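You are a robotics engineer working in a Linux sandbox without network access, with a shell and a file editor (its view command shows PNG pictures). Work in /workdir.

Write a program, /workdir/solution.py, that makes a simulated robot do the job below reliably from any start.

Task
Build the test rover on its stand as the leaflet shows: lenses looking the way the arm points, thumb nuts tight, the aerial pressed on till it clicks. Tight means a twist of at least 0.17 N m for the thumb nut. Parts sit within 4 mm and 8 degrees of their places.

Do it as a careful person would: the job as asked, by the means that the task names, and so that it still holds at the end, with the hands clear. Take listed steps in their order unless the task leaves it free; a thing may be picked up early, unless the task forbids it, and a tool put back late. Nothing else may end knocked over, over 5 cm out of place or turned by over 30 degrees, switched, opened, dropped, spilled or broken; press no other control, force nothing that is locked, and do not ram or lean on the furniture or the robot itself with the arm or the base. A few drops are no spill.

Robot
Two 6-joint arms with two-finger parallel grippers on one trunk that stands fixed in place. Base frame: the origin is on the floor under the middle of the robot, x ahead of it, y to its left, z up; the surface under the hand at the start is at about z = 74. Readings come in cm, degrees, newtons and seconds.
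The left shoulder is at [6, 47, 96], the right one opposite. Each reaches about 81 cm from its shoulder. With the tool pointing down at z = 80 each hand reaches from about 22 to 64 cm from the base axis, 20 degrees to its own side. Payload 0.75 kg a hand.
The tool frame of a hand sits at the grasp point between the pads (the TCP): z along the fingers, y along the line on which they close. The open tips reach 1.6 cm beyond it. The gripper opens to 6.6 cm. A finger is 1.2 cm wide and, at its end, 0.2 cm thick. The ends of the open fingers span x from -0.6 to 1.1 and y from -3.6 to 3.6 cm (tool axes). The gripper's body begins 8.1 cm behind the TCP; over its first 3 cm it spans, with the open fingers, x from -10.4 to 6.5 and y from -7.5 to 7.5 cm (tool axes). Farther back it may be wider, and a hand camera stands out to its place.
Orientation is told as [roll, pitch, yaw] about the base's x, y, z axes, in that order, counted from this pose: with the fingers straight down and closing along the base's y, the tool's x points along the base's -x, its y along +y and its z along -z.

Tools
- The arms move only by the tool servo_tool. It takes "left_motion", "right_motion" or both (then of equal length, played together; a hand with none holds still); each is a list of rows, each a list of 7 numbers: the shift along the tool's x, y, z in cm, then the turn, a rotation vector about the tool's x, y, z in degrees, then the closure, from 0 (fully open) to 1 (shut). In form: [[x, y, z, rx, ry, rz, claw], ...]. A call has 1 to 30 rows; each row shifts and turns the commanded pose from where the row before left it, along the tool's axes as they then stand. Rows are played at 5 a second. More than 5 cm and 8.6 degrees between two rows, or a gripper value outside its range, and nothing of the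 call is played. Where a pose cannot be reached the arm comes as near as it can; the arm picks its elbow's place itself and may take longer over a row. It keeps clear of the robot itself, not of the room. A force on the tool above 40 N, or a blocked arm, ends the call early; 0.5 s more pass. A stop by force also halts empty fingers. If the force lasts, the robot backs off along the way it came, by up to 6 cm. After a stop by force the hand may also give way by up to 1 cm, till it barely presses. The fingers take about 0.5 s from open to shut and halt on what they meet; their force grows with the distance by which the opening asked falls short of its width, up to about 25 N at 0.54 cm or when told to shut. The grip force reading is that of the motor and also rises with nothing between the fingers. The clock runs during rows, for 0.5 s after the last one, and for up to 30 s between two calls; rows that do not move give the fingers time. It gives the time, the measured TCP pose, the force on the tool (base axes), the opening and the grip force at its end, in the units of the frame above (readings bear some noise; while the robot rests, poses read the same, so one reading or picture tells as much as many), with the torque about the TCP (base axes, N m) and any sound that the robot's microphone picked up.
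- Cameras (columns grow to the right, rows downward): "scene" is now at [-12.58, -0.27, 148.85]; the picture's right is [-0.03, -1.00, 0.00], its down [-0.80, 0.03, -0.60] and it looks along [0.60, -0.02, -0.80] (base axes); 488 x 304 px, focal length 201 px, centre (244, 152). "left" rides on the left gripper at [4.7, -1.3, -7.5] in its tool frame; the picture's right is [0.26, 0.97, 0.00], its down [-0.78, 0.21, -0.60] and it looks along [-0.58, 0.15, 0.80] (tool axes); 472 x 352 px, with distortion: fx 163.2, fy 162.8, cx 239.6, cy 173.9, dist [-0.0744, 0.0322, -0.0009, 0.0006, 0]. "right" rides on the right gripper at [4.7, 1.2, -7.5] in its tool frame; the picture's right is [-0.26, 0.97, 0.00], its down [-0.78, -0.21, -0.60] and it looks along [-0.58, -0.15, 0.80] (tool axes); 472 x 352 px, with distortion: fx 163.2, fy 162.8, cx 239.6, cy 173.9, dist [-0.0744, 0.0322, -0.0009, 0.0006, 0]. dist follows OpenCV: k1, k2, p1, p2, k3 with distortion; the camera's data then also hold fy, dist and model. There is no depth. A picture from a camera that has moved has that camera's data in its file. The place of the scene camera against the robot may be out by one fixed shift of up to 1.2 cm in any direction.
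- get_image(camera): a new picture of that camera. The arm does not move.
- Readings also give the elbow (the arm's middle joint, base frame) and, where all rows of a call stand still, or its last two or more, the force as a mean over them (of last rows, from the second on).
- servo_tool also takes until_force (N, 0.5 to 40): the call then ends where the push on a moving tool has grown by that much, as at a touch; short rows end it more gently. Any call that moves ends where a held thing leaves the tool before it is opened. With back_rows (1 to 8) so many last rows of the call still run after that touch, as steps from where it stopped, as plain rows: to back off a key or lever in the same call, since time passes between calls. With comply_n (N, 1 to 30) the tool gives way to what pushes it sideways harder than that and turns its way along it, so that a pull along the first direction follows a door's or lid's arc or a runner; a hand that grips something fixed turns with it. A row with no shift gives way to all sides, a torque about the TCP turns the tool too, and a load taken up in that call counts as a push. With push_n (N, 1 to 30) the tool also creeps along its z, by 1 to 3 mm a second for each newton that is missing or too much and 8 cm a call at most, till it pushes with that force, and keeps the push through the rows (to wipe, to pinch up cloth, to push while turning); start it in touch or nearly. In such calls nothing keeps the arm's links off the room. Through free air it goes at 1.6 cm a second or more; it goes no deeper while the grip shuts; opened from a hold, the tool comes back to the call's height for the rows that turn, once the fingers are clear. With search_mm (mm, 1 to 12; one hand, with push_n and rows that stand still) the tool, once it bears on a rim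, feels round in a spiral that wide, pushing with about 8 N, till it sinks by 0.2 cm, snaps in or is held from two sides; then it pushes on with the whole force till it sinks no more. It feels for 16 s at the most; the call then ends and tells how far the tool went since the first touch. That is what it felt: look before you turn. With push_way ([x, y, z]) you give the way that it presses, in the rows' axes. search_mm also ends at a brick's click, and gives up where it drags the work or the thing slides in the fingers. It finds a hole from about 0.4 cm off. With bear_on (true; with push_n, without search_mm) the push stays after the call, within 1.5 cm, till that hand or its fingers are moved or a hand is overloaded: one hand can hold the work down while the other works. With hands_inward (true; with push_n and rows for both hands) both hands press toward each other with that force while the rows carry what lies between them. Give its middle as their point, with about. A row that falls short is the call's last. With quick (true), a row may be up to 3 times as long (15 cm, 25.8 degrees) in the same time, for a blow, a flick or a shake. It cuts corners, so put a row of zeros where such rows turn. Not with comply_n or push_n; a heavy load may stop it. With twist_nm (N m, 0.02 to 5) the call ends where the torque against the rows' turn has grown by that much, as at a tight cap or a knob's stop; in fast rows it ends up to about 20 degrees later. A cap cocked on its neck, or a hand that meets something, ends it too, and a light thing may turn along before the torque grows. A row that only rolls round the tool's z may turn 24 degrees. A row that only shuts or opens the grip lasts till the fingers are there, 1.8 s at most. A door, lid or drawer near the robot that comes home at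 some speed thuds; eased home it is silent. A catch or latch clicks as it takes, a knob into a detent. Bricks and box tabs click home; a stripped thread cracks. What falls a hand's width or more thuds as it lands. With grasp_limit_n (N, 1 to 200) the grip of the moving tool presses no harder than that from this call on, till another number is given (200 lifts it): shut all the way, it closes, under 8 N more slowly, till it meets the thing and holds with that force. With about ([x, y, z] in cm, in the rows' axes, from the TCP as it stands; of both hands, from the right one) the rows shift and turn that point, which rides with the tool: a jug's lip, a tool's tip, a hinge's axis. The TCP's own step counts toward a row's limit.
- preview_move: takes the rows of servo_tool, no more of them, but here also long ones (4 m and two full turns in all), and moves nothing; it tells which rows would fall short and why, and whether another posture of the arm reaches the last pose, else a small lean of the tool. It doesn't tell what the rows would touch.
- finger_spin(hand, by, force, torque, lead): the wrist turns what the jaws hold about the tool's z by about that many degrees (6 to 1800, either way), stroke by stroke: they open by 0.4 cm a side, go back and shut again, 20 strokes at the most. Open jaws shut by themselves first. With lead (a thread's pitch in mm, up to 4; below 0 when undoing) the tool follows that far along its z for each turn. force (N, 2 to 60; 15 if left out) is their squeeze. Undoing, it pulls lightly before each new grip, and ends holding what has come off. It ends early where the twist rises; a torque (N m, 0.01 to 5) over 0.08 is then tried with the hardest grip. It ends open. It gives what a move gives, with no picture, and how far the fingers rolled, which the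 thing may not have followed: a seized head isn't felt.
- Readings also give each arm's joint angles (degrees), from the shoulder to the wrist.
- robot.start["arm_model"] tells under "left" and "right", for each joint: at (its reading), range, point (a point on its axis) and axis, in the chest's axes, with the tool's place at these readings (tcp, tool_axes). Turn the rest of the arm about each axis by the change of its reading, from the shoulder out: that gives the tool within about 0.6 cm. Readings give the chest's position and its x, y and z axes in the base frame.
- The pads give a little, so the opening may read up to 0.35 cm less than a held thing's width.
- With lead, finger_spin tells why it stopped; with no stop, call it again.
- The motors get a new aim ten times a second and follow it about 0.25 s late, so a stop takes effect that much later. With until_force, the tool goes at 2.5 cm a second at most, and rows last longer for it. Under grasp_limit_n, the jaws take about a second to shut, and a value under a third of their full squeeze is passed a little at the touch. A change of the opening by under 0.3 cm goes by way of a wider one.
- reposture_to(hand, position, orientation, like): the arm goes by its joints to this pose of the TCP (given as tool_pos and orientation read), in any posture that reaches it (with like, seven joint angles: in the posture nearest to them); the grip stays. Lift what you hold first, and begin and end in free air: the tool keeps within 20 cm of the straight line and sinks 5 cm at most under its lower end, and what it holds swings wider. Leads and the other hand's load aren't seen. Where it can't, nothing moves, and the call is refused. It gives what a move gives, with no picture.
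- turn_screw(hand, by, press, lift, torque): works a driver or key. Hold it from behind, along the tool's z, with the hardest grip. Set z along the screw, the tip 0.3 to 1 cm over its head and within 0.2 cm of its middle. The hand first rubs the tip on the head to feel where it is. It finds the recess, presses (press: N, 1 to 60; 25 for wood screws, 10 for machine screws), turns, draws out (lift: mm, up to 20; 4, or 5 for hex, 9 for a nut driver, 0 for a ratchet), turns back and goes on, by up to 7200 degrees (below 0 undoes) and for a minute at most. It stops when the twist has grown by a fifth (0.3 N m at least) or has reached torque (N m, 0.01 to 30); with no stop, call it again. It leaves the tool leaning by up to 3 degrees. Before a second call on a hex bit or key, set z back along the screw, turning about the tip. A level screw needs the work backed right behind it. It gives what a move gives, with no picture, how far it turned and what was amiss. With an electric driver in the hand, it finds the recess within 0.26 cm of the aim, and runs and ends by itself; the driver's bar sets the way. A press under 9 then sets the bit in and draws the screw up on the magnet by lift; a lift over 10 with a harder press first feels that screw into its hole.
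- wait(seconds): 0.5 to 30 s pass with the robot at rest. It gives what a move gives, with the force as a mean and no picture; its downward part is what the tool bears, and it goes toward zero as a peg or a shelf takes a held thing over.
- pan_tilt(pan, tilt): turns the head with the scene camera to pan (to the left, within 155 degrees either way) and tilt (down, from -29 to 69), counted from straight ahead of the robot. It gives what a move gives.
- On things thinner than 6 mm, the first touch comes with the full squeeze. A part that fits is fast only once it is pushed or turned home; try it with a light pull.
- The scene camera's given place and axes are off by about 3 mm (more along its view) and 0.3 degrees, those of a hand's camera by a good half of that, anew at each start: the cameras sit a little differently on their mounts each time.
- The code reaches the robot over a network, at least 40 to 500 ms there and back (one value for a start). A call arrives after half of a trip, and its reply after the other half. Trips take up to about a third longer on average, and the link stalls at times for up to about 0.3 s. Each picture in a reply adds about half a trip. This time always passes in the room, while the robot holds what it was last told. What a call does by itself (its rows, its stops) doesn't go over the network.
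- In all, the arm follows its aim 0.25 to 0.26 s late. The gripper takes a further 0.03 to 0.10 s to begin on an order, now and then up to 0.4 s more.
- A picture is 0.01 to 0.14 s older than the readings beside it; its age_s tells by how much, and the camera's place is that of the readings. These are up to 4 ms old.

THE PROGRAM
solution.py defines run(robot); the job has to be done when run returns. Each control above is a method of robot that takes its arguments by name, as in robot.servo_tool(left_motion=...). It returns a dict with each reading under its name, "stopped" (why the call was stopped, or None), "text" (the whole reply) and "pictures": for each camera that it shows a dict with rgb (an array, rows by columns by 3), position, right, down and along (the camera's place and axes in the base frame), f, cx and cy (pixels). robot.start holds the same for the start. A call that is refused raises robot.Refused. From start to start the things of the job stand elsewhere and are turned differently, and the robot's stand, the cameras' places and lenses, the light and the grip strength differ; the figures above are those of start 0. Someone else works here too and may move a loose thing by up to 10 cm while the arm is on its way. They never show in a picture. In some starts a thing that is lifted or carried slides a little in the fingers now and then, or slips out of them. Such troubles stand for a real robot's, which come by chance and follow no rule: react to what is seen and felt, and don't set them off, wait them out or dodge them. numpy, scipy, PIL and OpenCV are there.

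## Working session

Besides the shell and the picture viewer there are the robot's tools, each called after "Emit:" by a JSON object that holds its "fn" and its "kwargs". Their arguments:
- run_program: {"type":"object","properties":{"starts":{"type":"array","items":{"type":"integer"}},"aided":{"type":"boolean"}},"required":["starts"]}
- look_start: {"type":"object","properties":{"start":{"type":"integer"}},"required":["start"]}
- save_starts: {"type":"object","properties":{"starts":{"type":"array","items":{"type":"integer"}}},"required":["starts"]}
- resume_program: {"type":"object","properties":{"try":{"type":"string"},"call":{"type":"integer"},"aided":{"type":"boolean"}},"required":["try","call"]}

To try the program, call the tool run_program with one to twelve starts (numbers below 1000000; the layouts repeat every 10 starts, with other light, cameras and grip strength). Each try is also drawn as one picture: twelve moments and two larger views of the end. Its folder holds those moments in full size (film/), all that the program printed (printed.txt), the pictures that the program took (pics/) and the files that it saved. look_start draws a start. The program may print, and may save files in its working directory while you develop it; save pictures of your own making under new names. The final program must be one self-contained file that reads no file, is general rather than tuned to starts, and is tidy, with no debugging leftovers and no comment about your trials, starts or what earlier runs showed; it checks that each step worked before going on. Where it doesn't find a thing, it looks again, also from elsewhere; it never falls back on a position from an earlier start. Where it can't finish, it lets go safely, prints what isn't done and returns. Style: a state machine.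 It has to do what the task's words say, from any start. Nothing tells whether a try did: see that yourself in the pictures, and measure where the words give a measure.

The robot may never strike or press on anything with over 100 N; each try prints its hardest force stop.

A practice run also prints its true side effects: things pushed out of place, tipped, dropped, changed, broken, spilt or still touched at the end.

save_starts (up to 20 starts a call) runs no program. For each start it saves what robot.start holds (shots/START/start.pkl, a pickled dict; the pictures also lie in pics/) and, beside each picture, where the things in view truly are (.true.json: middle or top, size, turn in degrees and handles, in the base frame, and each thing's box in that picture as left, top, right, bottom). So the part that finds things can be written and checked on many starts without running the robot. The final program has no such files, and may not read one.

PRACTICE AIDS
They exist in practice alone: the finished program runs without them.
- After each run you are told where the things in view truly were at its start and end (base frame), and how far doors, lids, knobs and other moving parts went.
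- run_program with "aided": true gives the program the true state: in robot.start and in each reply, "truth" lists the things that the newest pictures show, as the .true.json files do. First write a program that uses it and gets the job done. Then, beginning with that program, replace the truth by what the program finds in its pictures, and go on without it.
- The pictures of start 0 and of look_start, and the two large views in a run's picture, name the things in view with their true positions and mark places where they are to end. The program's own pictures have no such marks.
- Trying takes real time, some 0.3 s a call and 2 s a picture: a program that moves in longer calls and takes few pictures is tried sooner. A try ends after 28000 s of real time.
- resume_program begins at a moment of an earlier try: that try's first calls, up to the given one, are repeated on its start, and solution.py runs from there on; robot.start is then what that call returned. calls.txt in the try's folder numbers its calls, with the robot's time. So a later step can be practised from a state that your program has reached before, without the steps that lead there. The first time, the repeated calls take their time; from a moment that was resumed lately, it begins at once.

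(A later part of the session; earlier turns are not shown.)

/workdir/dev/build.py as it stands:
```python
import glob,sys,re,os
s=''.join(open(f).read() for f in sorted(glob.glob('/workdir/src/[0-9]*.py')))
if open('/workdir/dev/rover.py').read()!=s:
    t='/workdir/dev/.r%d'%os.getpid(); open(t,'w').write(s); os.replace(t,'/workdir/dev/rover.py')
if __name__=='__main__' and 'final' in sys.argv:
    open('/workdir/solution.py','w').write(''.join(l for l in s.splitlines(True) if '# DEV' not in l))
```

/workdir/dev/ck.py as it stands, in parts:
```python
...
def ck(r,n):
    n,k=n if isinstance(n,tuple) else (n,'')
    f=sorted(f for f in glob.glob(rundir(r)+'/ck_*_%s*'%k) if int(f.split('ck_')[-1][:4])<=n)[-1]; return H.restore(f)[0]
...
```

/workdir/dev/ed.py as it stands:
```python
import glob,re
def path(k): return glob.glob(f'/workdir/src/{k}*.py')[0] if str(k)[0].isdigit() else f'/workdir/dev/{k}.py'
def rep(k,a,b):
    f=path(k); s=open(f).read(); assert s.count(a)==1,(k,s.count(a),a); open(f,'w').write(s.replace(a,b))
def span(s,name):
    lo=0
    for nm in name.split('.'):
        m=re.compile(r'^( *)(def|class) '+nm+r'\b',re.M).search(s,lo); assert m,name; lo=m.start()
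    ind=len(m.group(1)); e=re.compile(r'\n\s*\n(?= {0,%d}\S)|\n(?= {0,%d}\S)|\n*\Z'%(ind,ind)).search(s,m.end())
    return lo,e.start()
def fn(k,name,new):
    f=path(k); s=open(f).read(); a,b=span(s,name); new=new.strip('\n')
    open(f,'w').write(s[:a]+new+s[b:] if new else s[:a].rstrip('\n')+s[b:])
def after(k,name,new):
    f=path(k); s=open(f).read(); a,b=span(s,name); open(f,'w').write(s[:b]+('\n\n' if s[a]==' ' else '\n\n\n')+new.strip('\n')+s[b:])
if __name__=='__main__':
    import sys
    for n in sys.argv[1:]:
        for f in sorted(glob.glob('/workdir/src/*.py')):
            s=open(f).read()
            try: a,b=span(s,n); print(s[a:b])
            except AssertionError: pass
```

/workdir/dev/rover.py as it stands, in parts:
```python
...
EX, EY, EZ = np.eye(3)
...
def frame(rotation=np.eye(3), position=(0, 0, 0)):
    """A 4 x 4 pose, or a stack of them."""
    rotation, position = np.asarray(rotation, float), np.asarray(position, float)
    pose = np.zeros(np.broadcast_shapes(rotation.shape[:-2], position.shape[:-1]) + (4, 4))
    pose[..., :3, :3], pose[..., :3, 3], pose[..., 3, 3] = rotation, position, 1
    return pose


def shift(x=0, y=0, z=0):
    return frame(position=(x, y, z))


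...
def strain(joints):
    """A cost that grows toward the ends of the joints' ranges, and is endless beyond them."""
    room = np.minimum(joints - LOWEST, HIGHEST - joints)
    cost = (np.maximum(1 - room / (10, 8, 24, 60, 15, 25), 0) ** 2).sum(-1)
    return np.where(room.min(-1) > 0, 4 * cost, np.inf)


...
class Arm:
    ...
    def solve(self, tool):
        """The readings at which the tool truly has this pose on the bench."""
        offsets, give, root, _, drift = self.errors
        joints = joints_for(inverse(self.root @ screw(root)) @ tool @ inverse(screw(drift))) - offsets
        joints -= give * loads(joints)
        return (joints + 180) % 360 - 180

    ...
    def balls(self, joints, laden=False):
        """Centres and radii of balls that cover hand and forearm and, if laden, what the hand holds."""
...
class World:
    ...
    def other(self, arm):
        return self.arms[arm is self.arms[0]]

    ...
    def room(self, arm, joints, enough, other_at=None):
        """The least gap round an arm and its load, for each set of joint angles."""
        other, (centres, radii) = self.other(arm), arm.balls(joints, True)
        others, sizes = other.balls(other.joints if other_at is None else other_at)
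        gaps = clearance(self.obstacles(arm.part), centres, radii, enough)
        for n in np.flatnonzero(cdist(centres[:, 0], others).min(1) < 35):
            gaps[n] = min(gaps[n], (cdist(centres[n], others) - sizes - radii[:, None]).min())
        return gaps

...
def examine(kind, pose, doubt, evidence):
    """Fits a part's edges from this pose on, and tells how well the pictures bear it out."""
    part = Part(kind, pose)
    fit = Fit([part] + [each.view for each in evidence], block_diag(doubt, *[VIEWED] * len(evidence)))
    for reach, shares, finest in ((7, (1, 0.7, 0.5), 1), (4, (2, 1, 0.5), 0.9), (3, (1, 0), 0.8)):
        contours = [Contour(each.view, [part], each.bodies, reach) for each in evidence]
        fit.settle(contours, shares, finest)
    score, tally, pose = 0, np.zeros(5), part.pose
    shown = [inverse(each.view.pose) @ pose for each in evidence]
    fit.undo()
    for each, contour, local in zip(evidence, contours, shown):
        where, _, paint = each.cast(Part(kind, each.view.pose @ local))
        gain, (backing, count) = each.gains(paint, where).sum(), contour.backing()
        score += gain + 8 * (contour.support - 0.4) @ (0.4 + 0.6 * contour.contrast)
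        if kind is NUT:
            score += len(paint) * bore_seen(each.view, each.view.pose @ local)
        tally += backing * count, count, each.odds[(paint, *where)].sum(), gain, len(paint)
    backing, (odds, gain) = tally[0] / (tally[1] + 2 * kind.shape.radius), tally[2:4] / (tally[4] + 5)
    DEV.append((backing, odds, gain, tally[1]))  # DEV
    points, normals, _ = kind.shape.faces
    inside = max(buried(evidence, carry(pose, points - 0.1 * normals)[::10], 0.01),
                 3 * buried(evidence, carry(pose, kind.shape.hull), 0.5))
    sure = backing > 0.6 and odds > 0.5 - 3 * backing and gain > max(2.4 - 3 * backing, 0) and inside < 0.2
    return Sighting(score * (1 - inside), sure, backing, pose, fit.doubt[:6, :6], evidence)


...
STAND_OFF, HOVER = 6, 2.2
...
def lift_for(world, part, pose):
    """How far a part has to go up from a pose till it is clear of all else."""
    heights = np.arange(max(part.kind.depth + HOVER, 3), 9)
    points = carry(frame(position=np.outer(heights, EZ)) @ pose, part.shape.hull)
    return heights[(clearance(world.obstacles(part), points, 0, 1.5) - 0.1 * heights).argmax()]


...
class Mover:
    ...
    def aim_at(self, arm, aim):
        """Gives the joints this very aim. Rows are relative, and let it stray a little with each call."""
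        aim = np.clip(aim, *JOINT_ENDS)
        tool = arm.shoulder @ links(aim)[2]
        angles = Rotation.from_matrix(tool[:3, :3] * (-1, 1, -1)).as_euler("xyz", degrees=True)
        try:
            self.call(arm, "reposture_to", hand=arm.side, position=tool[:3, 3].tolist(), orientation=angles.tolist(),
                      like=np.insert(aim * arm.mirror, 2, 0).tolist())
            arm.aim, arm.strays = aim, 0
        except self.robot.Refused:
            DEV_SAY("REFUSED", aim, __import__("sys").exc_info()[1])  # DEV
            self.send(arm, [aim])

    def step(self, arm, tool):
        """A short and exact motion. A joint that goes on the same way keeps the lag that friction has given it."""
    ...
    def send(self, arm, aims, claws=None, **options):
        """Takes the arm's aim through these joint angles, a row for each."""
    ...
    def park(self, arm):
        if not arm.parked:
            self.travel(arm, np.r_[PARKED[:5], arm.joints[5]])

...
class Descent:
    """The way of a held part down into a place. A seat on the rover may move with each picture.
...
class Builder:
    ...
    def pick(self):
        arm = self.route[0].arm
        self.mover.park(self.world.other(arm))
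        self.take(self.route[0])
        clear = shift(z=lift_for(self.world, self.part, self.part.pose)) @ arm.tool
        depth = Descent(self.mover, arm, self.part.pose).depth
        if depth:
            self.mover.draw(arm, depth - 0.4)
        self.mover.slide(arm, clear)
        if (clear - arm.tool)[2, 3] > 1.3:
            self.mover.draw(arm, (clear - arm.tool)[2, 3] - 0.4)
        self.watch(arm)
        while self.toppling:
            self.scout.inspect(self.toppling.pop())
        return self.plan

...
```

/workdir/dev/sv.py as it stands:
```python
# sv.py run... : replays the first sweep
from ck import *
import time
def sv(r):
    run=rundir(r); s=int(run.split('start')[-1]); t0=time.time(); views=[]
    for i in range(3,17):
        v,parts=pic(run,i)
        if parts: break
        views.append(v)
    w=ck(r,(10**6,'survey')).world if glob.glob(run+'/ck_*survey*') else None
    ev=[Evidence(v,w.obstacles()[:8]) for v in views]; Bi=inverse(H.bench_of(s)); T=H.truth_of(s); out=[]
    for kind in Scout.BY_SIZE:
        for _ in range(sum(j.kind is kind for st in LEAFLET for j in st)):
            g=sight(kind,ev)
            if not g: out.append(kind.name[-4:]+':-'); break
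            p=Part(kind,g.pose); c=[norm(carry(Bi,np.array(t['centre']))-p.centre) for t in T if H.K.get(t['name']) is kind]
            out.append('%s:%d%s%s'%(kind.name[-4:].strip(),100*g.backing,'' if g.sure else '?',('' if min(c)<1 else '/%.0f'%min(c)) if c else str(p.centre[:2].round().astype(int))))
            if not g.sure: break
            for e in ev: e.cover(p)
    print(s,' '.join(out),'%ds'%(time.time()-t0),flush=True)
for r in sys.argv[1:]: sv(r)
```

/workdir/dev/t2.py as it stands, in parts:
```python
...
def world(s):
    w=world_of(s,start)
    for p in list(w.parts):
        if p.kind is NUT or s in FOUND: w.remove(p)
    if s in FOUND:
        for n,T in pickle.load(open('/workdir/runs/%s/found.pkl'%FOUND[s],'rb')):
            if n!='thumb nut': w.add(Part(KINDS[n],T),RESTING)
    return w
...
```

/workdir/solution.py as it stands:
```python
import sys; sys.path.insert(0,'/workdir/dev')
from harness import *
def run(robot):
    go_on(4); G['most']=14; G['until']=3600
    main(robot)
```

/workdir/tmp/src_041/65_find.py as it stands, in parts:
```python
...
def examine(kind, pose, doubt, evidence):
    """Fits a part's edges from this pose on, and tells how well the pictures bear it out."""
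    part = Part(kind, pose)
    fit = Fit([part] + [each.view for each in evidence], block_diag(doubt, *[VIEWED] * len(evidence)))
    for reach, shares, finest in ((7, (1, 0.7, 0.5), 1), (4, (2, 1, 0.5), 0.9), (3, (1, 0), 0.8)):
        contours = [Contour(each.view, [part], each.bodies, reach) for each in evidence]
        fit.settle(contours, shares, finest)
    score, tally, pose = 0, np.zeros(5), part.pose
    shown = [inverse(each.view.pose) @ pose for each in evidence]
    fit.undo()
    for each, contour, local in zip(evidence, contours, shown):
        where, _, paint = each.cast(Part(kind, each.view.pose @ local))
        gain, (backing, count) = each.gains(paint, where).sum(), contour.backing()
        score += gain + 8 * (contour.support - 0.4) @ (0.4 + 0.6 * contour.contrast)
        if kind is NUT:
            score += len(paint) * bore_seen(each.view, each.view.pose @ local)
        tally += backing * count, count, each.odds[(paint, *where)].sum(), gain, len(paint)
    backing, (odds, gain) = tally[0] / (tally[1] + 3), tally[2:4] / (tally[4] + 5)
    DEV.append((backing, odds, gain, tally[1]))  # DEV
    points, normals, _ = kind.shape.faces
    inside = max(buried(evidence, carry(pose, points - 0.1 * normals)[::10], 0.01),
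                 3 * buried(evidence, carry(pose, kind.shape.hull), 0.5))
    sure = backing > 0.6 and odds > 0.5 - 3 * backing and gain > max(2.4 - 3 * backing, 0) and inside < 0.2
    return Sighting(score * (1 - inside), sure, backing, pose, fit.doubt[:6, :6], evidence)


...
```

```bash
cd /workdir/dev; cat > e_.py <<'E'
from ed import *
rep('65',"tally[0] / (tally[1] + 2 * kind.shape.radius)","tally[0] / (tally[1] + 3)")
rep('65',"""    sure = backing > 0.6 and odds > 0.5 - 3 * backing and gain > max(2.4 - 3 * backing, 0) and inside < 0.2
""","""    sure = (backing > 0.6 and odds > 0.5 - 3 * backing and gain > max(2.4 - 3 * backing, 0) and inside < 0.2
            and tally[1] > 4 * kind.shape.radius)
""")
rep('sv',"w=ck(r,(10**6,'survey')).world if glob.glob(run+'/ck_*survey*') else None","w=ck(r,120).world")
E
./py e_.py; ./py build.py
(./py sv.py 041_start155 039_start131 038_start129 > /tmp/a.txt 2>&1 &  ./py sv.py 041_start150 038_start127 039_start138 > /tmp/b.txt 2>&1; wait); cat /tmp/a.txt /tmp/b.txt; ./sm 041s156; ./sm 041s150;  ./sm 041s143
```

```text
155 ssis:93 deck:96 wing:77 wing:79 leg:82 leg:86 leg:95 leg:90 leg:87 leg:90 tery:93 uter:88 arm:93 dish:90 mast:78 rial:93[-17  -8] head:93 nut:97[-25  26] nut:96[ 8 -5] 65s
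131 ssis:92 deck:98 wing:85 wing:90 leg:92 leg:87 leg:84 leg:88 leg:75 leg:81 tery:93 uter:92 arm:93 dish:92 mast:89 rial:96[-17  -8] head:88 nut:94[8 8] nut:97[-1 47] 44s
129 ssis:88 deck:94 wing:70 wing:60 leg:79 leg:82 leg:91 leg:78 leg:88 leg:89 tery:93 uter:89 arm:89 dish:95 mast:74 rial:92[-17  -8] head:76 nut:90[-8 14] nut:81[-12  15] 58s
150 ssis:91 deck:98 wing:77 wing:78 leg:77 leg:83 leg:81 leg:91 leg:89 leg:66/5 tery:89 uter:86 arm:95 dish:97 mast:82 rial:95[-17  -8] head:90 nut:96[  8 -12] nut:96[12  2] 65s
127 ssis:91 deck:98 wing:79 wing:89 leg:90 leg:86 leg:78 leg:77 leg:80 leg:87 tery:93 uter:92 arm:94 dish:97 mast:77 rial:96[-17  -8] head:92 nut:93[ 1 48] nut:95[ 10 -15] 50s
138 ssis:92 deck:96 wing:81 wing:87 leg:80 leg:92 leg:75 leg:87 leg:90 leg:81 tery:90 uter:91 arm:94 dish:94 mast:86 rial:98[-17  -8] head:93 nut:97[ 4 50] nut:95[ 8 12] 44s
246 TROUBLE no way to bring it there in ['plan']
324 SEATED? chassis [-.1 -.4 .2 -.05 .01 .02]
368 SEATED? wheel leg [.1 -1.5 -.4 .04 -.05 -.11]
385 TROUBLE the grip missed in ['pick', 'take']
431 SEATED? wheel leg [.3 1.6 -.1 .05 -.05 -.01]
517 SEATED? wheel leg [-.2 .9 .1 -.13 -.02 .11]
527 TROUBLE the part is not where it was in ['pick', 'take']
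588 SEATED? wheel leg [.1 1.2 -1. .05 -0. .11]
645 SEATED? wheel leg [.7 -1.6 -.1 .01 -.07 -.07]
709 SEATED? wheel leg [-.3 -1.5 .2 .01 .03 .07]
752 SEATED? battery [-.6 .7 .4 -.06 0. .05]
791 SEATED? computer [.7 -0. -.4 -.05 .04 .16]
877 SEATED? coring arm [2.6 -1.8 .8 -.06 -0. .2]
934 SEATED? deck [-.5 -.2 .1 .02 .02 .03]
977 SEATED? thumb nut [-1.4 -.3 0. 0. .02 .55]
1143 SEATED? thumb nut [.5 .9 0. -0. .02 .61]
1302 SEATED? solar wing [-.1 3.5 .2 .04 .01 .08]
1342 SEATED? solar wing [.3 -3.9 -.1 -.07 .05 .11]
1416 SEATED? mast [.1 -.3 -2. .02 -.02 -.09]
1514 SEATED? dish [-.1 .4 -0. -.06 .02 .04]
1544 TEXT ['heard: snap']
1556 SEATED? red aerial [-.3 .2 -0. .01 .01 .14]
1631 SEATED? camera head [-.4 .3 .3 .01 -.05 -.03]
1637 END cpu 279
174 TROUBLE out of reach in ['pick', 'draw', 'step']
202 SEATED? chassis [0. .1 .1 .04 .04 -.01]
254 SEATED? wheel leg [.6 -2.1 .4 -.09 .06 .2]
392 SEATED? wheel leg [-.8 2.1 -.2 -.01 .03 .11]
459 SEATED? wheel leg [-0. 1.8 -.2 .01 .07 .02]
560 SEATED? wheel leg [1.1 -1.7 .4 .02 0. -.06]
654 SEATED? wheel leg [-.2 1.7 -.5 .03 .07 -.01]
697 SEATED? wheel leg [1.1 -1.8 .2 .09 -.09 -.05]
749 SEATED? computer [-.6 -2.2 .4 -.02 .06 .2]
799 SEATED? battery [-.3 -.9 -.2 .03 -.08 .11]
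900 TEXT ['right hand out of reach, approached as far as the arm can: row 1 (row 1: the arm would meet the other arm; short by .6 cm and .0 degrees)']
900 TROUBLE the arm fell short in ['fit', 'lower', 'push_home', 'sink', 'step', 'aim_at', 'send', 'call']
910 TEXT ['left hand out of reach, approached as far as the arm can: row 29 (row 29: the arm would meet the other arm; short by 2.6 cm and 3.0 degrees
910 TROUBLE the arm fell short in ['fit', 'lower', 'post_lookout', 'face', 'travel', 'trace', 'send', 'call']
943 SEATED? coring arm [1.8 -2.2 .2 .02 .11 .15]
1000 SEATED? deck [-.4 .1 -.2 .03 -.02 -0.]
1009 TROUBLE the part is not where it was in ['pick', 'take']
1053 SEATED? thumb nut [.9 -.5 -0. -.01 .02 .6]
1192 SEATED? thumb nut [.6 .2 -0. -.01 -.02 .52]
1371 SEATED? solar wing [.3 3.8 .2 .06 .01 .16]
1415 SEATED? solar wing [-.6 -3.2 .1 -.07 .02 .05]
1469 SEATED? dish [.4 .2 -0. -.02 -.03 .09]
1502 TEXT ['heard: snap']
1511 SEATED? red aerial [1.4 .3 -0. -0. .05 .25]
1638 SEATED? mast [.1 .2 -.3 .08 -.02 -.1]
1682 SEATED? camera head [2.3 -.7 -.4 .03 .03 -.01]
1687 END cpu 270
154 TROUBLE the part is not where it was in ['pick', 'take']
301 TROUBLE stopped in row 1 (left hand): the held thing left the tool; the commanded pose is now the measured one in ['fit', 'lower', 'travel', 'trac
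347 SEATED? chassis [-0. -.1 0. -.07 .08 .05]
413 in_hand True [.2 23.4 3.7 .21 .11 -.04] [.63 .62 .8 .48 .56]
415 TROUBLE it has turned in the fingers in ['fit', 'lower', 'push_home', 'watch']
425 TROUBLE the part is not where it was in ['hand_over', 'take']
432 TROUBLE the part is not where it was in ['hand_over', 'take']
493 SEATED? wheel leg [-3.3 1. -.3 -.06 .04 .08]
560 SEATED? wheel leg [-.4 2. -0. .05 -.05 .06]
574 TROUBLE stopped in row 5 (left hand): the held thing left the tool; the commanded pose is now the measured one in ['pick', 'slide', 'trace', 'send
703 SEATED? wheel leg [-.9 -2.2 .5 -.04 -.02 -.04]
706 TROUBLE the part is not where it was in ['pick', 'take']
754 SEATED? wheel leg [1.9 1.9 .2 .03 -.06 -.03]
818 SEATED? wheel leg [.4 -1.7 -.1 -.03 -.07 .16]
869 SEATED? wheel leg [.3 -1.3 .1 .02 -.04 -.07]
913 SEATED? battery [-.7 1. .3 -.02 -.04 .09]
962 SEATED? computer [1.5 -1.1 -.3 .01 .09 .03]
980 in_hand True [4.8 -40.1 -5. 1.13 .11 -.61] [.91 .88 .34 .35 .26]
981 TROUBLE it has turned in the fingers in ['pick', 'watch']
1037 SEATED? coring arm [1.9 -.4 -.3 .05 .01 .12]
1085 SEATED? deck [-.4 .1 .1 -.08 -.01 .02]
1161 SEATED? thumb nut [.3 .6 0. .15 -.07 .46]
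1310 SEATED? thumb nut [-0. .5 -0. -.02 -.04 .59]
1451 SEATED? solar wing [.2 3.6 0. .06 0. .07]
1491 SEATED? solar wing [.3 -3.7 -.2 -.06 .08 .06]
1522 in_hand True [2.9 29.1 6.5 -.69 .09 0.] [.54 .56 .56 .65 .6]
1524 TROUBLE it has turned in the fingers in ['fit', 'lower', 'watch']
1565 TROUBLE it does not sit in ['check', 'verify']
1571 TROUBLE no way to bring it there in ['plan']
1615 SEATED? dish [-.9 -1. -0. .08 -.09 -.04]
1654 TEXT ['heard: snap']
1666 SEATED? red aerial [-1.3 .2 0. .01 -.05 .29]
1716 SEATED? mast [-.8 -.4 -1.2 .03 -.15 -.04]
1801 SEATED? camera head [1.4 -1.3 -.4 -.05 .11 -.01]
1806 END cpu 351
```

```bash
cd /workdir/dev; grep -h REFUSED ../runs/04*/printed.txt ../runs/039*/printed.txt | cut -c1-260 | head -12; grep -c REFUSED ../runs/04*/printed.txt ../runs/039*/printed.txt; cat ../src/50_arm.py
```

```text
[871 1375s 1692s] REFUSED [ 35.56  51.46  52.04 -44.41  93.07 -66.95] it found no way there; nothing moved
[872 1376s 1694s] REFUSED [ 35.34  51.34  52.24 -43.72  92.74 -67.5 ] it found no way there; nothing moved
[873 1377s 1696s] REFUSED [ 35.41  51.36  52.62 -43.97  92.34 -66.63] it found no way there; nothing moved
[874 1378s 1697s] REFUSED [ 35.38  51.36  52.95 -43.88  92.02 -66.63] it found no way there; nothing moved
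[888 1393s 1716s] REFUSED [ 35.86  54.35  50.72 -46.52  94.12 -65.73] it found no way there; nothing moved
[889 1394s 1718s] REFUSED [ 36.18  54.09  51.02 -46.63  93.66 -65.56] it found no way there; nothing moved
[890 1395s 1720s] REFUSED [ 36.17  54.1   51.33 -46.65  93.35 -65.4 ] it found no way there; nothing moved
[893 1396s 1725s] REFUSED [ 36.13  54.25  50.91 -46.61  93.42 -65.62] it found no way there; nothing moved
[899 1406s 1738s] REFUSED [ 36.18  55.13  50.16 -46.42  94.74 -65.75] it found no way there; nothing moved
[1505 2393s 3064s] REFUSED [  42.56   43.66   63.38  -17.42   62.06 -134.84] it found no way there; nothing moved
[393 666s 780s] REFUSED [ -43.07   23.02   81.39  -40.14   38.38 -138.12] it found no way there; nothing moved
[496 779s 893s] REFUSED [-40.99  56.16  44.25  42.44  49.32 119.23] it found no way there; nothing moved
../runs/041_start143/printed.txt:0
../runs/041_start150/printed.txt:10
../runs/041_start155/printed.txt:1
../runs/041_start156/printed.txt:0
../runs/039_start131/printed.txt:24
../runs/039_start132/printed.txt:0
../runs/039_start134/printed.txt:0
../runs/039_start138/printed.txt:0


# ---------------------------------------------------------------- the arms

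UPPER_ARM, FOREARM, HAND, ELBOW_SET = 30.59, 30.0, 19.98, 11.25
LOWEST = np.array([-100, -95, 24, -165, 10, -168])
HIGHEST = np.array([100, 69, 150, 165, 121, 168])
JOINT_ENDS = np.array([LOWEST - 5, (174, 69.9, 177, 174, 125.5, 174)])
PARKED = np.array([0, -25, 100, 0, 100, 0.])
WIDE_OPEN = 6.6
# A joint stays this far behind its aim for friction, and by so much for each N m of weight.
FRICTION = np.array([0.2, 0.65, 0.5, 0.16, 0.25, 0.25])
SAG = np.array([0, -0.17, -0.15, -0.8, -0.65, 0])
# A joint pulls with so many N m for each degree that it is off its aim.
STIFFNESS = np.array([1.2, 3, 3, 0.85, 1, 0.25])


def links(joints):
    """The frames of upper arm, forearm and tool, counted from the shoulder."""
    waist, shoulder, elbow, roll, wrist, spin = np.moveaxis(joints, -1, 0)
    upper = turn(EZ, waist) @ turn(EY, shoulder + ELBOW_SET)
    fore = upper @ shift(z=UPPER_ARM) @ turn(EY, elbow - ELBOW_SET) @ turn(EZ, roll)
    return upper, fore, fore @ shift(z=FOREARM) @ turn(EY, wrist) @ turn(EZ, spin) @ shift(z=HAND)


def joints_for(tool):
    """The joint angles that bring the tool to a pose, or stretch the arm toward it."""
    x, y, z = np.moveaxis(tool[..., :3, 3] - HAND * tool[..., :3, 2], -1, 0)
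    span = np.sqrt(x * x + y * y + z * z)
    waist, slant = np.arctan2(y, x), np.arccos(z / span)
    upper, fore = (np.arccos(np.clip((a * a + span * span - b * b) / (2 * a * span), -1, 1))
                   for a, b in ((UPPER_ARM, FOREARM), (FOREARM, UPPER_ARM)))
    upper, fore = slant - upper - np.radians(ELBOW_SET), slant + fore
    x, y, z = np.moveaxis(tool[..., :3, :3], (-2, -1), (0, 1))
    x, y = np.cos(waist) * x + np.sin(waist) * y, np.cos(waist) * y - np.sin(waist) * x
    x, z = np.cos(fore) * x - np.sin(fore) * z, np.sin(fore) * x + np.cos(fore) * z
    return np.degrees(np.stack([waist, upper, fore - upper, np.arctan2(y[2], x[2]),
                                np.arccos(np.clip(z[2], -1, 1)), np.arctan2(z[1], -z[0])], -1))


def loads(joints):
    """The torques of the arm's own weight on its joints, in N m."""
    waist, shoulder, elbow, roll, wrist, _ = np.radians(np.moveaxis(joints, -1, 0))
    out, up = np.sin(shoulder + elbow), np.cos(shoulder + elbow)
    on_elbow = 3.4 * out + 0.8 * (out * np.cos(wrist) + up * np.sin(wrist) * np.cos(roll))
    return np.stack([0 * waist, on_elbow + 5.7 * np.sin(shoulder + np.radians(ELBOW_SET)), on_elbow,
                     -0.8 * out * np.sin(wrist) * np.sin(roll),
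                     0.8 * (up * np.sin(wrist) + out * np.cos(wrist) * np.cos(roll)), 0 * waist], -1)


def strain(joints):
    """A cost that grows toward the ends of the joints' ranges, and is endless beyond them."""
    room = np.minimum(joints - LOWEST, HIGHEST - joints)
    cost = (np.maximum(1 - room / (10, 8, 24, 60, 15, 25), 0) ** 2).sum(-1)
    return np.where(room.min(-1) > 0, 4 * cost, np.inf)


def finger_balls():
    balls = []
    for z in (1.5, 1.1, 0.6, 0, -0.7, -1.5, -2.5, -3.7, -5.2, -7):
        radius, half = min(0.12 + 0.155 * (1.65 - z), 1.3), min(0.6 + 0.31 * (1.65 - z), 2.85)
        balls += [(0.25 + side * (half - radius), 1.15 * radius, z, 1.15 * radius) for side in (-1, 0, 1)]
    return np.array(balls)


FINGER_BALLS = finger_balls()
HAND_BALLS = np.array(
    [(x, 2.2 * y, -9, 1.2) for x in (-2.1, 1.2) for y in (-3, -2, -1, 1, 2, 3)]
    + [(-0.45, 2.7 * y, -10.6, 2.6) for y in (-2, -1, 1, 2)]
    + [(5.2, y, -9.2, 1.5) for y in (-1.3, 1.3)] + [(-8.3, y, -11.8, 3.1) for y in (-1, 1)]
    + [(-4.6, 0, -12.5, 3), (0, 0, -13.5, 4), (0, 0, -17, 3.8), (0, 0, -20, 3.8)])
FOREARM_BALLS = np.array([(0, 0, z, 3.8) for z in (0, 5, 10, 15, 20, 25)])


def hand_balls(width):
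    """Balls (x, y, z, radius) that cover the hand at this opening, in the tool's frame."""
    finger = FINGER_BALLS + (0, width / 2, 0, 0)
    return np.vstack([finger, finger * (1, -1, 1, 1), HAND_BALLS])


def camera_pose(picture):
    axes = np.transpose([picture["right"], picture["down"], picture["along"]])
    return frame(Rotation.from_matrix(axes).as_matrix(), picture["position"])


class Arm:
    """One arm: its readings, and the errors by which its true pose differs from them.

    The rows of `errors` are the joints' offsets, their give under load, and twists of the arm's
    root, of the camera on its mount and of the tool. The last holds only near the present posture.
    """

    DRIFT = spread(0.35, 0.1)
    DOUBT = block_diag(np.diag([1, 1, 1, 9, 4, 7]), np.diag([1e-6, 0.01, 0.03, 0.5, 0.5, 1e-6]),
                       spread(0.5, 1.1), spread(0.2, 0.17), DRIFT)

    def __init__(self, side, start):
        self.side, self.shoulder = side, shift(6, 47 if side == "left" else -47, 96)
        self.mirror = (-1, 1, 1, -1, 1, -1) if side == "left" else 1
        self.root, self.errors = self.shoulder, np.zeros((5, 6))
        self.read(start)
        self.mount = inverse(self.shoulder @ links(self.joints)[2]) @ camera_pose(start["pictures"][side])
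        self.aim, self.claw, self.heading = self.joints, 0.0, np.zeros(6)
        self.seen_at, self.strays = self.joints, np.inf
        self.part = self.grip = None

    def read(self, reply):
        angles = Rotation.from_euler("xyz", reply[self.side + "_orientation"], degrees=True)
        tool = frame(angles.as_matrix() * (-1, 1, -1), reply[self.side + "_tool_pos"])
        self.joints = joints_for(inverse(self.shoulder) @ tool)
        self.width = reply[self.side + "_gripper_width"]

    def read_picture(self, picture):
        self.joints = joints_for(inverse(self.shoulder) @ camera_pose(picture) @ inverse(self.mount))

    def frames(self, joints, errors=None):
        """The true frames of forearm, tool and camera on the bench."""
        offsets, give, root, mount, drift = np.moveaxis(self.errors if errors is None else errors, -2, 0)
        _, fore, tool = links(joints + offsets + give * loads(joints))
        root = self.root @ screw(root)
        tool = root @ tool @ screw(drift)
        return root @ fore, tool, tool @ self.mount @ screw(mount)

    @property
    def tool(self):
        return self.frames(self.joints)[1]

    @property
    def parked(self):
        return abs(self.joints - PARKED)[:3].max() < 8

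    def solve(self, tool):
        """The readings at which the tool truly has this pose on the bench."""
        offsets, give, root, _, drift = self.errors
        joints = joints_for(inverse(self.root @ screw(root)) @ tool @ inverse(screw(drift))) - offsets
        joints -= give * loads(joints)
        return (joints + 180) % 360 - 180

    def aim_for(self, joints, change):
        """The aim that brings joints, which move by this change, to these angles."""
        return joints + SAG * loads(joints) + FRICTION * np.tanh(change / (0.3 * FRICTION))

    def sway(self, link, pivot):
        """How the tool (1) or the camera (2) twists about a pivot with each of the errors."""
        nudged = self.errors + 1e-5 * np.eye(30).reshape(30, 5, 6)
        motions = self.frames(self.joints, nudged)[link] @ inverse(self.frames(self.joints)[link])
        return np.c_[motions[:, (2, 0, 1), (1, 2, 0)], carry(motions, pivot) - pivot].T / 1e-5

    def slack(self, swing=3, share=1.0):
        """The doubt of a held part's pose, in the tool's axes: it may slide, and swing about the pads."""
        gearing = np.eye(6)
        gearing[3:, :3] = skew((0.3, 0, 0.7) - carry(inverse(self.grip), self.part.shape.middle))
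        return gearing @ (share * spread((2, 0, 3), (0.14, 0.07, 0.14)) + spread((0, swing, 0), 0)) @ gearing.T

    def balls(self, joints, laden=False):
        """Centres and radii of balls that cover hand and forearm and, if laden, what the hand holds."""
        fore, tool, _ = self.frames(joints)
        hand = hand_balls(self.width)
        if laden and self.part:
            hand = np.vstack([hand, np.pad(carry(inverse(self.grip), self.part.shape.hull), ((0, 0), (0, 1)))])
        return (np.concatenate([carry(tool, hand[:, :3]), carry(fore, FOREARM_BALLS[:, :3])], -2),
                np.r_[hand[:, 3], FOREARM_BALLS[:, 3]])
```

```bash
cd /workdir/dev; cat > e_.py <<'E'
from ed import *
rep('75',"""            self.send(arm, [aim])

    def step""","""            if arm.part and not self.world.other(arm).parked:
                self.park(self.world.other(arm))
                self.aim_at(arm, aim)
            else:
                self.send(arm, [aim])

    def step""")
rep('80',"""        clear = shift(z=lift_for(self.world, self.part, self.part.pose)) @ arm.tool
        depth = Descent(self.mover, arm, self.part.pose).depth
""","""        depth = Descent(self.mover, arm, self.part.pose).depth
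        tools = frame(position=np.linspace(lift_for(self.world, self.part, self.part.pose) * EZ, (depth + HOVER) * EZ)) @ arm.tool
        clear = next((tool for tool in tools if strain(arm.solve(tool)) < np.inf), tools[-1])
""")
rep('60',"""        others, sizes = other.balls(other.joints if other_at is None else other_at)
""","""        others, sizes = other.balls(other.joints if other_at is None else other_at)
        sizes += other_at is not None
""")
E
./py e_.py; ./py build.py; ./l2 041s156 150 262
```

```text
151 look 45 left .91 c.0 .05
151 admit thumb nut [9.1 9.5 .9] .94 up 1.00
151 PICK thumb nut aside (-.44, -.48)
154 look 46 left .86 c.1 .14 .98/58 m[0. 0. -0. .02 .01 -.03] 
156 approach l err [-.2 -.3 .2 -.02 -.09 .03]
157 look 47 left .90 c.3 .04 .98/68 m[.1 .3 0. .01 .03 .01] 
160 approach l err [.1 .1 .2 .05 .12 -.11]
163 look 48 left .85 c.3 .06 .94/49 m[-.9 -.5 0. .09 -.15 -.05] 
163 SET_DOWN thumb nut aside (-.44, -.48)
165 look 49 left .90 c.1 .14 .92/42 m[-.4 -.7 -.2 -.04 -.09 -.1] 
167 approach l err [-.7 .4 .3 .06 -.23 .22]
168 look 50 left .90 c.0 .03 .92/44 m[.2 -0. -0. -0. -.01 .02] 
175 sink l to 0,0 : (182) 7,7,139 -1,-5,95 -12,-8,61 10,-2,26 1,-12,6 0,-11,-11 9,-24,-11 lag .45/0.30 [-.7 -.3 -0.]
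179 look 51 left .90 c.1 .03 1.00/57 m[.8 .3 0. -.01 -.05 .07] 
179 INSPECT thumb nut aside (-.44, -.48)
182 look 52 right .80 c.2 .26
185 look 53 right .88 c.3 .71
185 admit thumb nut [10.4 .7 .9] .96 up 1.00
185 route inf (0.3s) []
185 route 22.7 (2.9s) [('right', 1.4, 'SEAT', 'tilt 60')]
185 PICK mast rake (-.44, -.48)
190 look 54 right .84 c.4 .13 .78/59 m[.4 .1 .3 .04 -.03 -.02] 
192 approach r err [.1 -0. .2 .11 -.03 -0.]
193 look 55 right .85 c.1 .04 .81/66 m[.2 0. .3 -0. -.01 -.02] 
196 approach r err [-.2 -0. .1 .06 -.12 -.01]
202 draw r 1.4 5 [-.09 .01 1.87] F[1 2 -4]
204 look 56 right .84 c.1 .04 .45/33 m[-2.2 2.9 -1. -.11 -.3 -.1] 
204 in_hand False [0. 0. 0. 0. 0. 0.] [.23 .37 .29 .29 .52]
204 route 6.6 (0.0s) [('right', 1.25, 'SEAT', 'tilt 61')]
204 RAKE mast rake (-.44, -.48)
209 look 57 right .83 c.2 .08 .82/28 m[-.7 -1.5 .7 .02 -.05 .03] 
210 look 58 left .93 c.2 .09 .77/33 m[-.3 -0. .7 .1 .06 -.11] 
213 look 59 right .79 c.1 .05 .88/31 m[-.9 -2.2 -.1 .1 -.12 .1] 
216 approach r err [-0. -.3 -.1 .06 -.05 -.02]
220 look 60 right .81 c.2 .13 .73/42 m[.3 -.3 -.1 -.02 -.09 -0.] 
222 look 61 right .90 c.2 .11 .85/44 m[.2 -.1 0. .04 .08 .08] 
222 admit thumb nut [10.3 -5.3 .9] .82 up 1.00
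222 route 11.4 (1.8s) [('right', 1.25, 'REST', 'tilt 5'), ('right', 1.4, 'SEAT', 'tilt 45')]
222 SET_DOWN mast rake (-.44, -.48)
224 look 62 right .92 c.3 .31 .88/55 m[-.8 -0. .1 -.18 -.04 -.2] 
227 approach r err [-.1 .1 -.1 -.09 .02 -.08]
228 look 63 right .92 c.1 .04 .88/53 m[.2 .3 .1 -.02 .01 -.03] 
235 sink r to 0,0 : (149) 13,-12,108 -10,-16,65 -19,-1,21 9,12,-2 19,12,-18 21,18,-48 23,20,-73 lag .08/0.30 [.2 -.6 .5]
239 look 64 right .85 c.2 .06 .35/85 m[2.9 -1.5 3.3 .25 -.05 -.19] 
239 INSPECT mast rake (-.44, -.48)
242 look 65 right .81 c.2 .15
244 look 66 right .86 c.2 .21
246 look 67 right .82 c.1 .03
246 admit mast [-15.2 -35.7 .8] .95 up -.01
246 route inf (1.2s) []
246 TROUBLE no way to bring it there in ['plan']
246 INSPECT thumb nut aside (-.44, -.48)
248 look 68 right .96 c.6 .25
250 look 69 right .92 c.2 .05
250 admit thumb nut [10.2 -5.3 .9] .97 up 1.00
250 PICK thumb nut aside (-.44, -.48)
254 look 70 right .85 c.2 .03 .91/55 m[.3 -0. -0. -.04 .01 .04] 
256 approach r err [-.1 0. -0. .06 .06 -.05]
257 look 71 right .86 c.1 .04 .89/58 m[.4 -.3 -0. .01 -.01 -.04] 
260 approach r err [0. -.1 -.1 .1 -.03 .02]
```

```bash
cd /workdir/dev; ./l2 041s156 368 400;  ./l2 041s156 517 545; ./l2 041s150 1000 1025
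```

```text
368 look 101 left .92 c.1 .03 .92/97 m[-.6 -.5 .5 .02 -.11 -.16] 
368 SEATED? wheel leg [.1 -1.5 -.4 .04 -.05 -.11]
368 INSPECT wheel leg (7.8, 5.53)
371 look 102 left .92 c.0 .04
373 look 103 left .91 c.3 .12
375 look 104 left .90 c.1 .04
375 admit wheel leg [-5.8 19.3 2.2] .88 up -.29
375 route 16.2 (0.8s) [('left', 2.7, 'AIR', 'tilt 64'), ('right', 2.15, 'SEAT', 'tilt 38')]
375 PICK wheel leg (7.8, 5.53)
378 look 105 left .86 c.3 .10 .79/191 m[-.3 .8 -0. .04 .01 .15] 
380 approach l err [-.2 .3 -.2 -.04 -0. -.04]
381 look 106 left .86 c.1 .04 .82/182 m[.1 -.4 .2 -0. 0. .01] 
384 approach l err [.2 .3 .2 -.16 -.02 -.12]
385 TROUBLE the grip missed in ['pick', 'take']
387 route 8.6 (0.0s) [('left', 2.15, 'SEAT', 'tilt 45')]
387 PICK wheel leg (0, 5.53)
390 look 107 left .83 c.3 .07 .87/96 m[-.3 -.3 -.1 .01 -.06 -.01] 
392 approach l err [.2 .1 .1 .03 .02 -.01]
393 look 108 left .85 c.1 .04 .86/105 m[-.2 -.4 .3 -.02 0. -.02] 
396 approach l err [-.4 -.1 -.1 -.09 -.1 -.1]
517 look 139 left .94 c.4 .07 .91/98 m[-1.4 -.5 1.2 -.05 -.07 .07] 
517 SEATED? wheel leg [-.2 .9 .1 -.13 -.02 .11]
517 INSPECT wheel leg (7.8, 5.53)
520 look 140 left .90 c.2 .09
522 look 141 left .91 c.1 .03
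524 look 142 left .89 c.1 .06
524 admit wheel leg [.9 32. 5.3] .79 up 1.00
524 route 24.5 (0.3s) [('left', 2.15, 'AIR', 'tilt 45'), ('right', 2.7, 'SEAT', 'tilt 45')]
524 PICK wheel leg (7.8, 5.53)
527 look 143 left .79 c.2 .09 .28/90 m[.3 -.4 -2. -.05 .11 .01] 
527 TROUBLE the part is not where it was in ['pick', 'take']
527 route 29.0 (0.4s) [('left', 2.15, 'AIR', 'tilt 45'), ('right', 2.7, 'SEAT', 'tilt 45')]
527 PICK wheel leg (7.8, 5.53)
529 look 144 left .76 c.2 .08 .85/71 m[-.1 -0. -.3 -.03 -.01 -0.] 
531 approach l err [0. -0. .2 .05 -.07 .08]
532 look 145 left .71 c.1 .05 .82/77 m[0. -0. -.1 .03 0. -.02] 
535 approach l err [.1 -0. .1 .01 -.08 .08]
540 draw l 1.6 4 [.05 -0. 1.97] F[1 0 -4]
542 look 146 left .85 c.1 .03 .80/136 m[.3 -.2 -.3 -.03 .04 -.05] 
542 route 21.8 (0.4s) [('left', 2.08, 'AIR', 'tilt 45'), ('right', 2.7, 'SEAT', 'tilt 45')]
542 HAND_OVER wheel leg (7.8, 5.53)
544 look 147 left .87 c.1 .05 .81/136 m[-0. .4 .2 -.01 -.02 -.05] 
1000 look 272 right .89 c.1 .06 .95/281 m[0. .1 .1 -.06 .01 -.01] 
1000 SEATED? deck [-.4 .1 -.2 .03 -.02 -0.]
1000 INSPECT thumb nut (-8.6, 0)
1003 look 273 right .79 c.1 .07
1005 look 274 right .84 c.1 .04
1005 admit thumb nut [-18.2 -43.9 .9] .87 up 1.00
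1005 route 2.6 (2.3s) [('right', 2.45, 'SEAT', 'tilt 23')]
1005 PICK thumb nut (-8.6, 0)
1009 look 275 right .78 c.2 .06 .18/45 m[-0. 0. 0. .01 .05 -.03] 
1009 TROUBLE the part is not where it was in ['pick', 'take']
1009 INSPECT thumb nut (8.6, 0)
1012 look 276 right .81 c.2 .08
1014 look 277 right .92 c.2 .07
1014 admit thumb nut [1.7 -19.8 .9] .85 up 1.00
1014 route 2.2 (0.7s) [('right', 2.45, 'SEAT', 'tilt 15')]
1014 PICK thumb nut (8.6, 0)
1017 look 278 right .92 c.0 .05 .75/44 m[0. 0. 0. .05 .01 .08] 
1019 approach r err [.1 .5 -.2 -.07 -.09 -.08]
1020 look 279 right .92 c.1 .04 .85/52 m[-.2 .4 0. -0. .06 .08] 
1023 approach r err [-0. .5 .2 -.19 .04 -.09]
```

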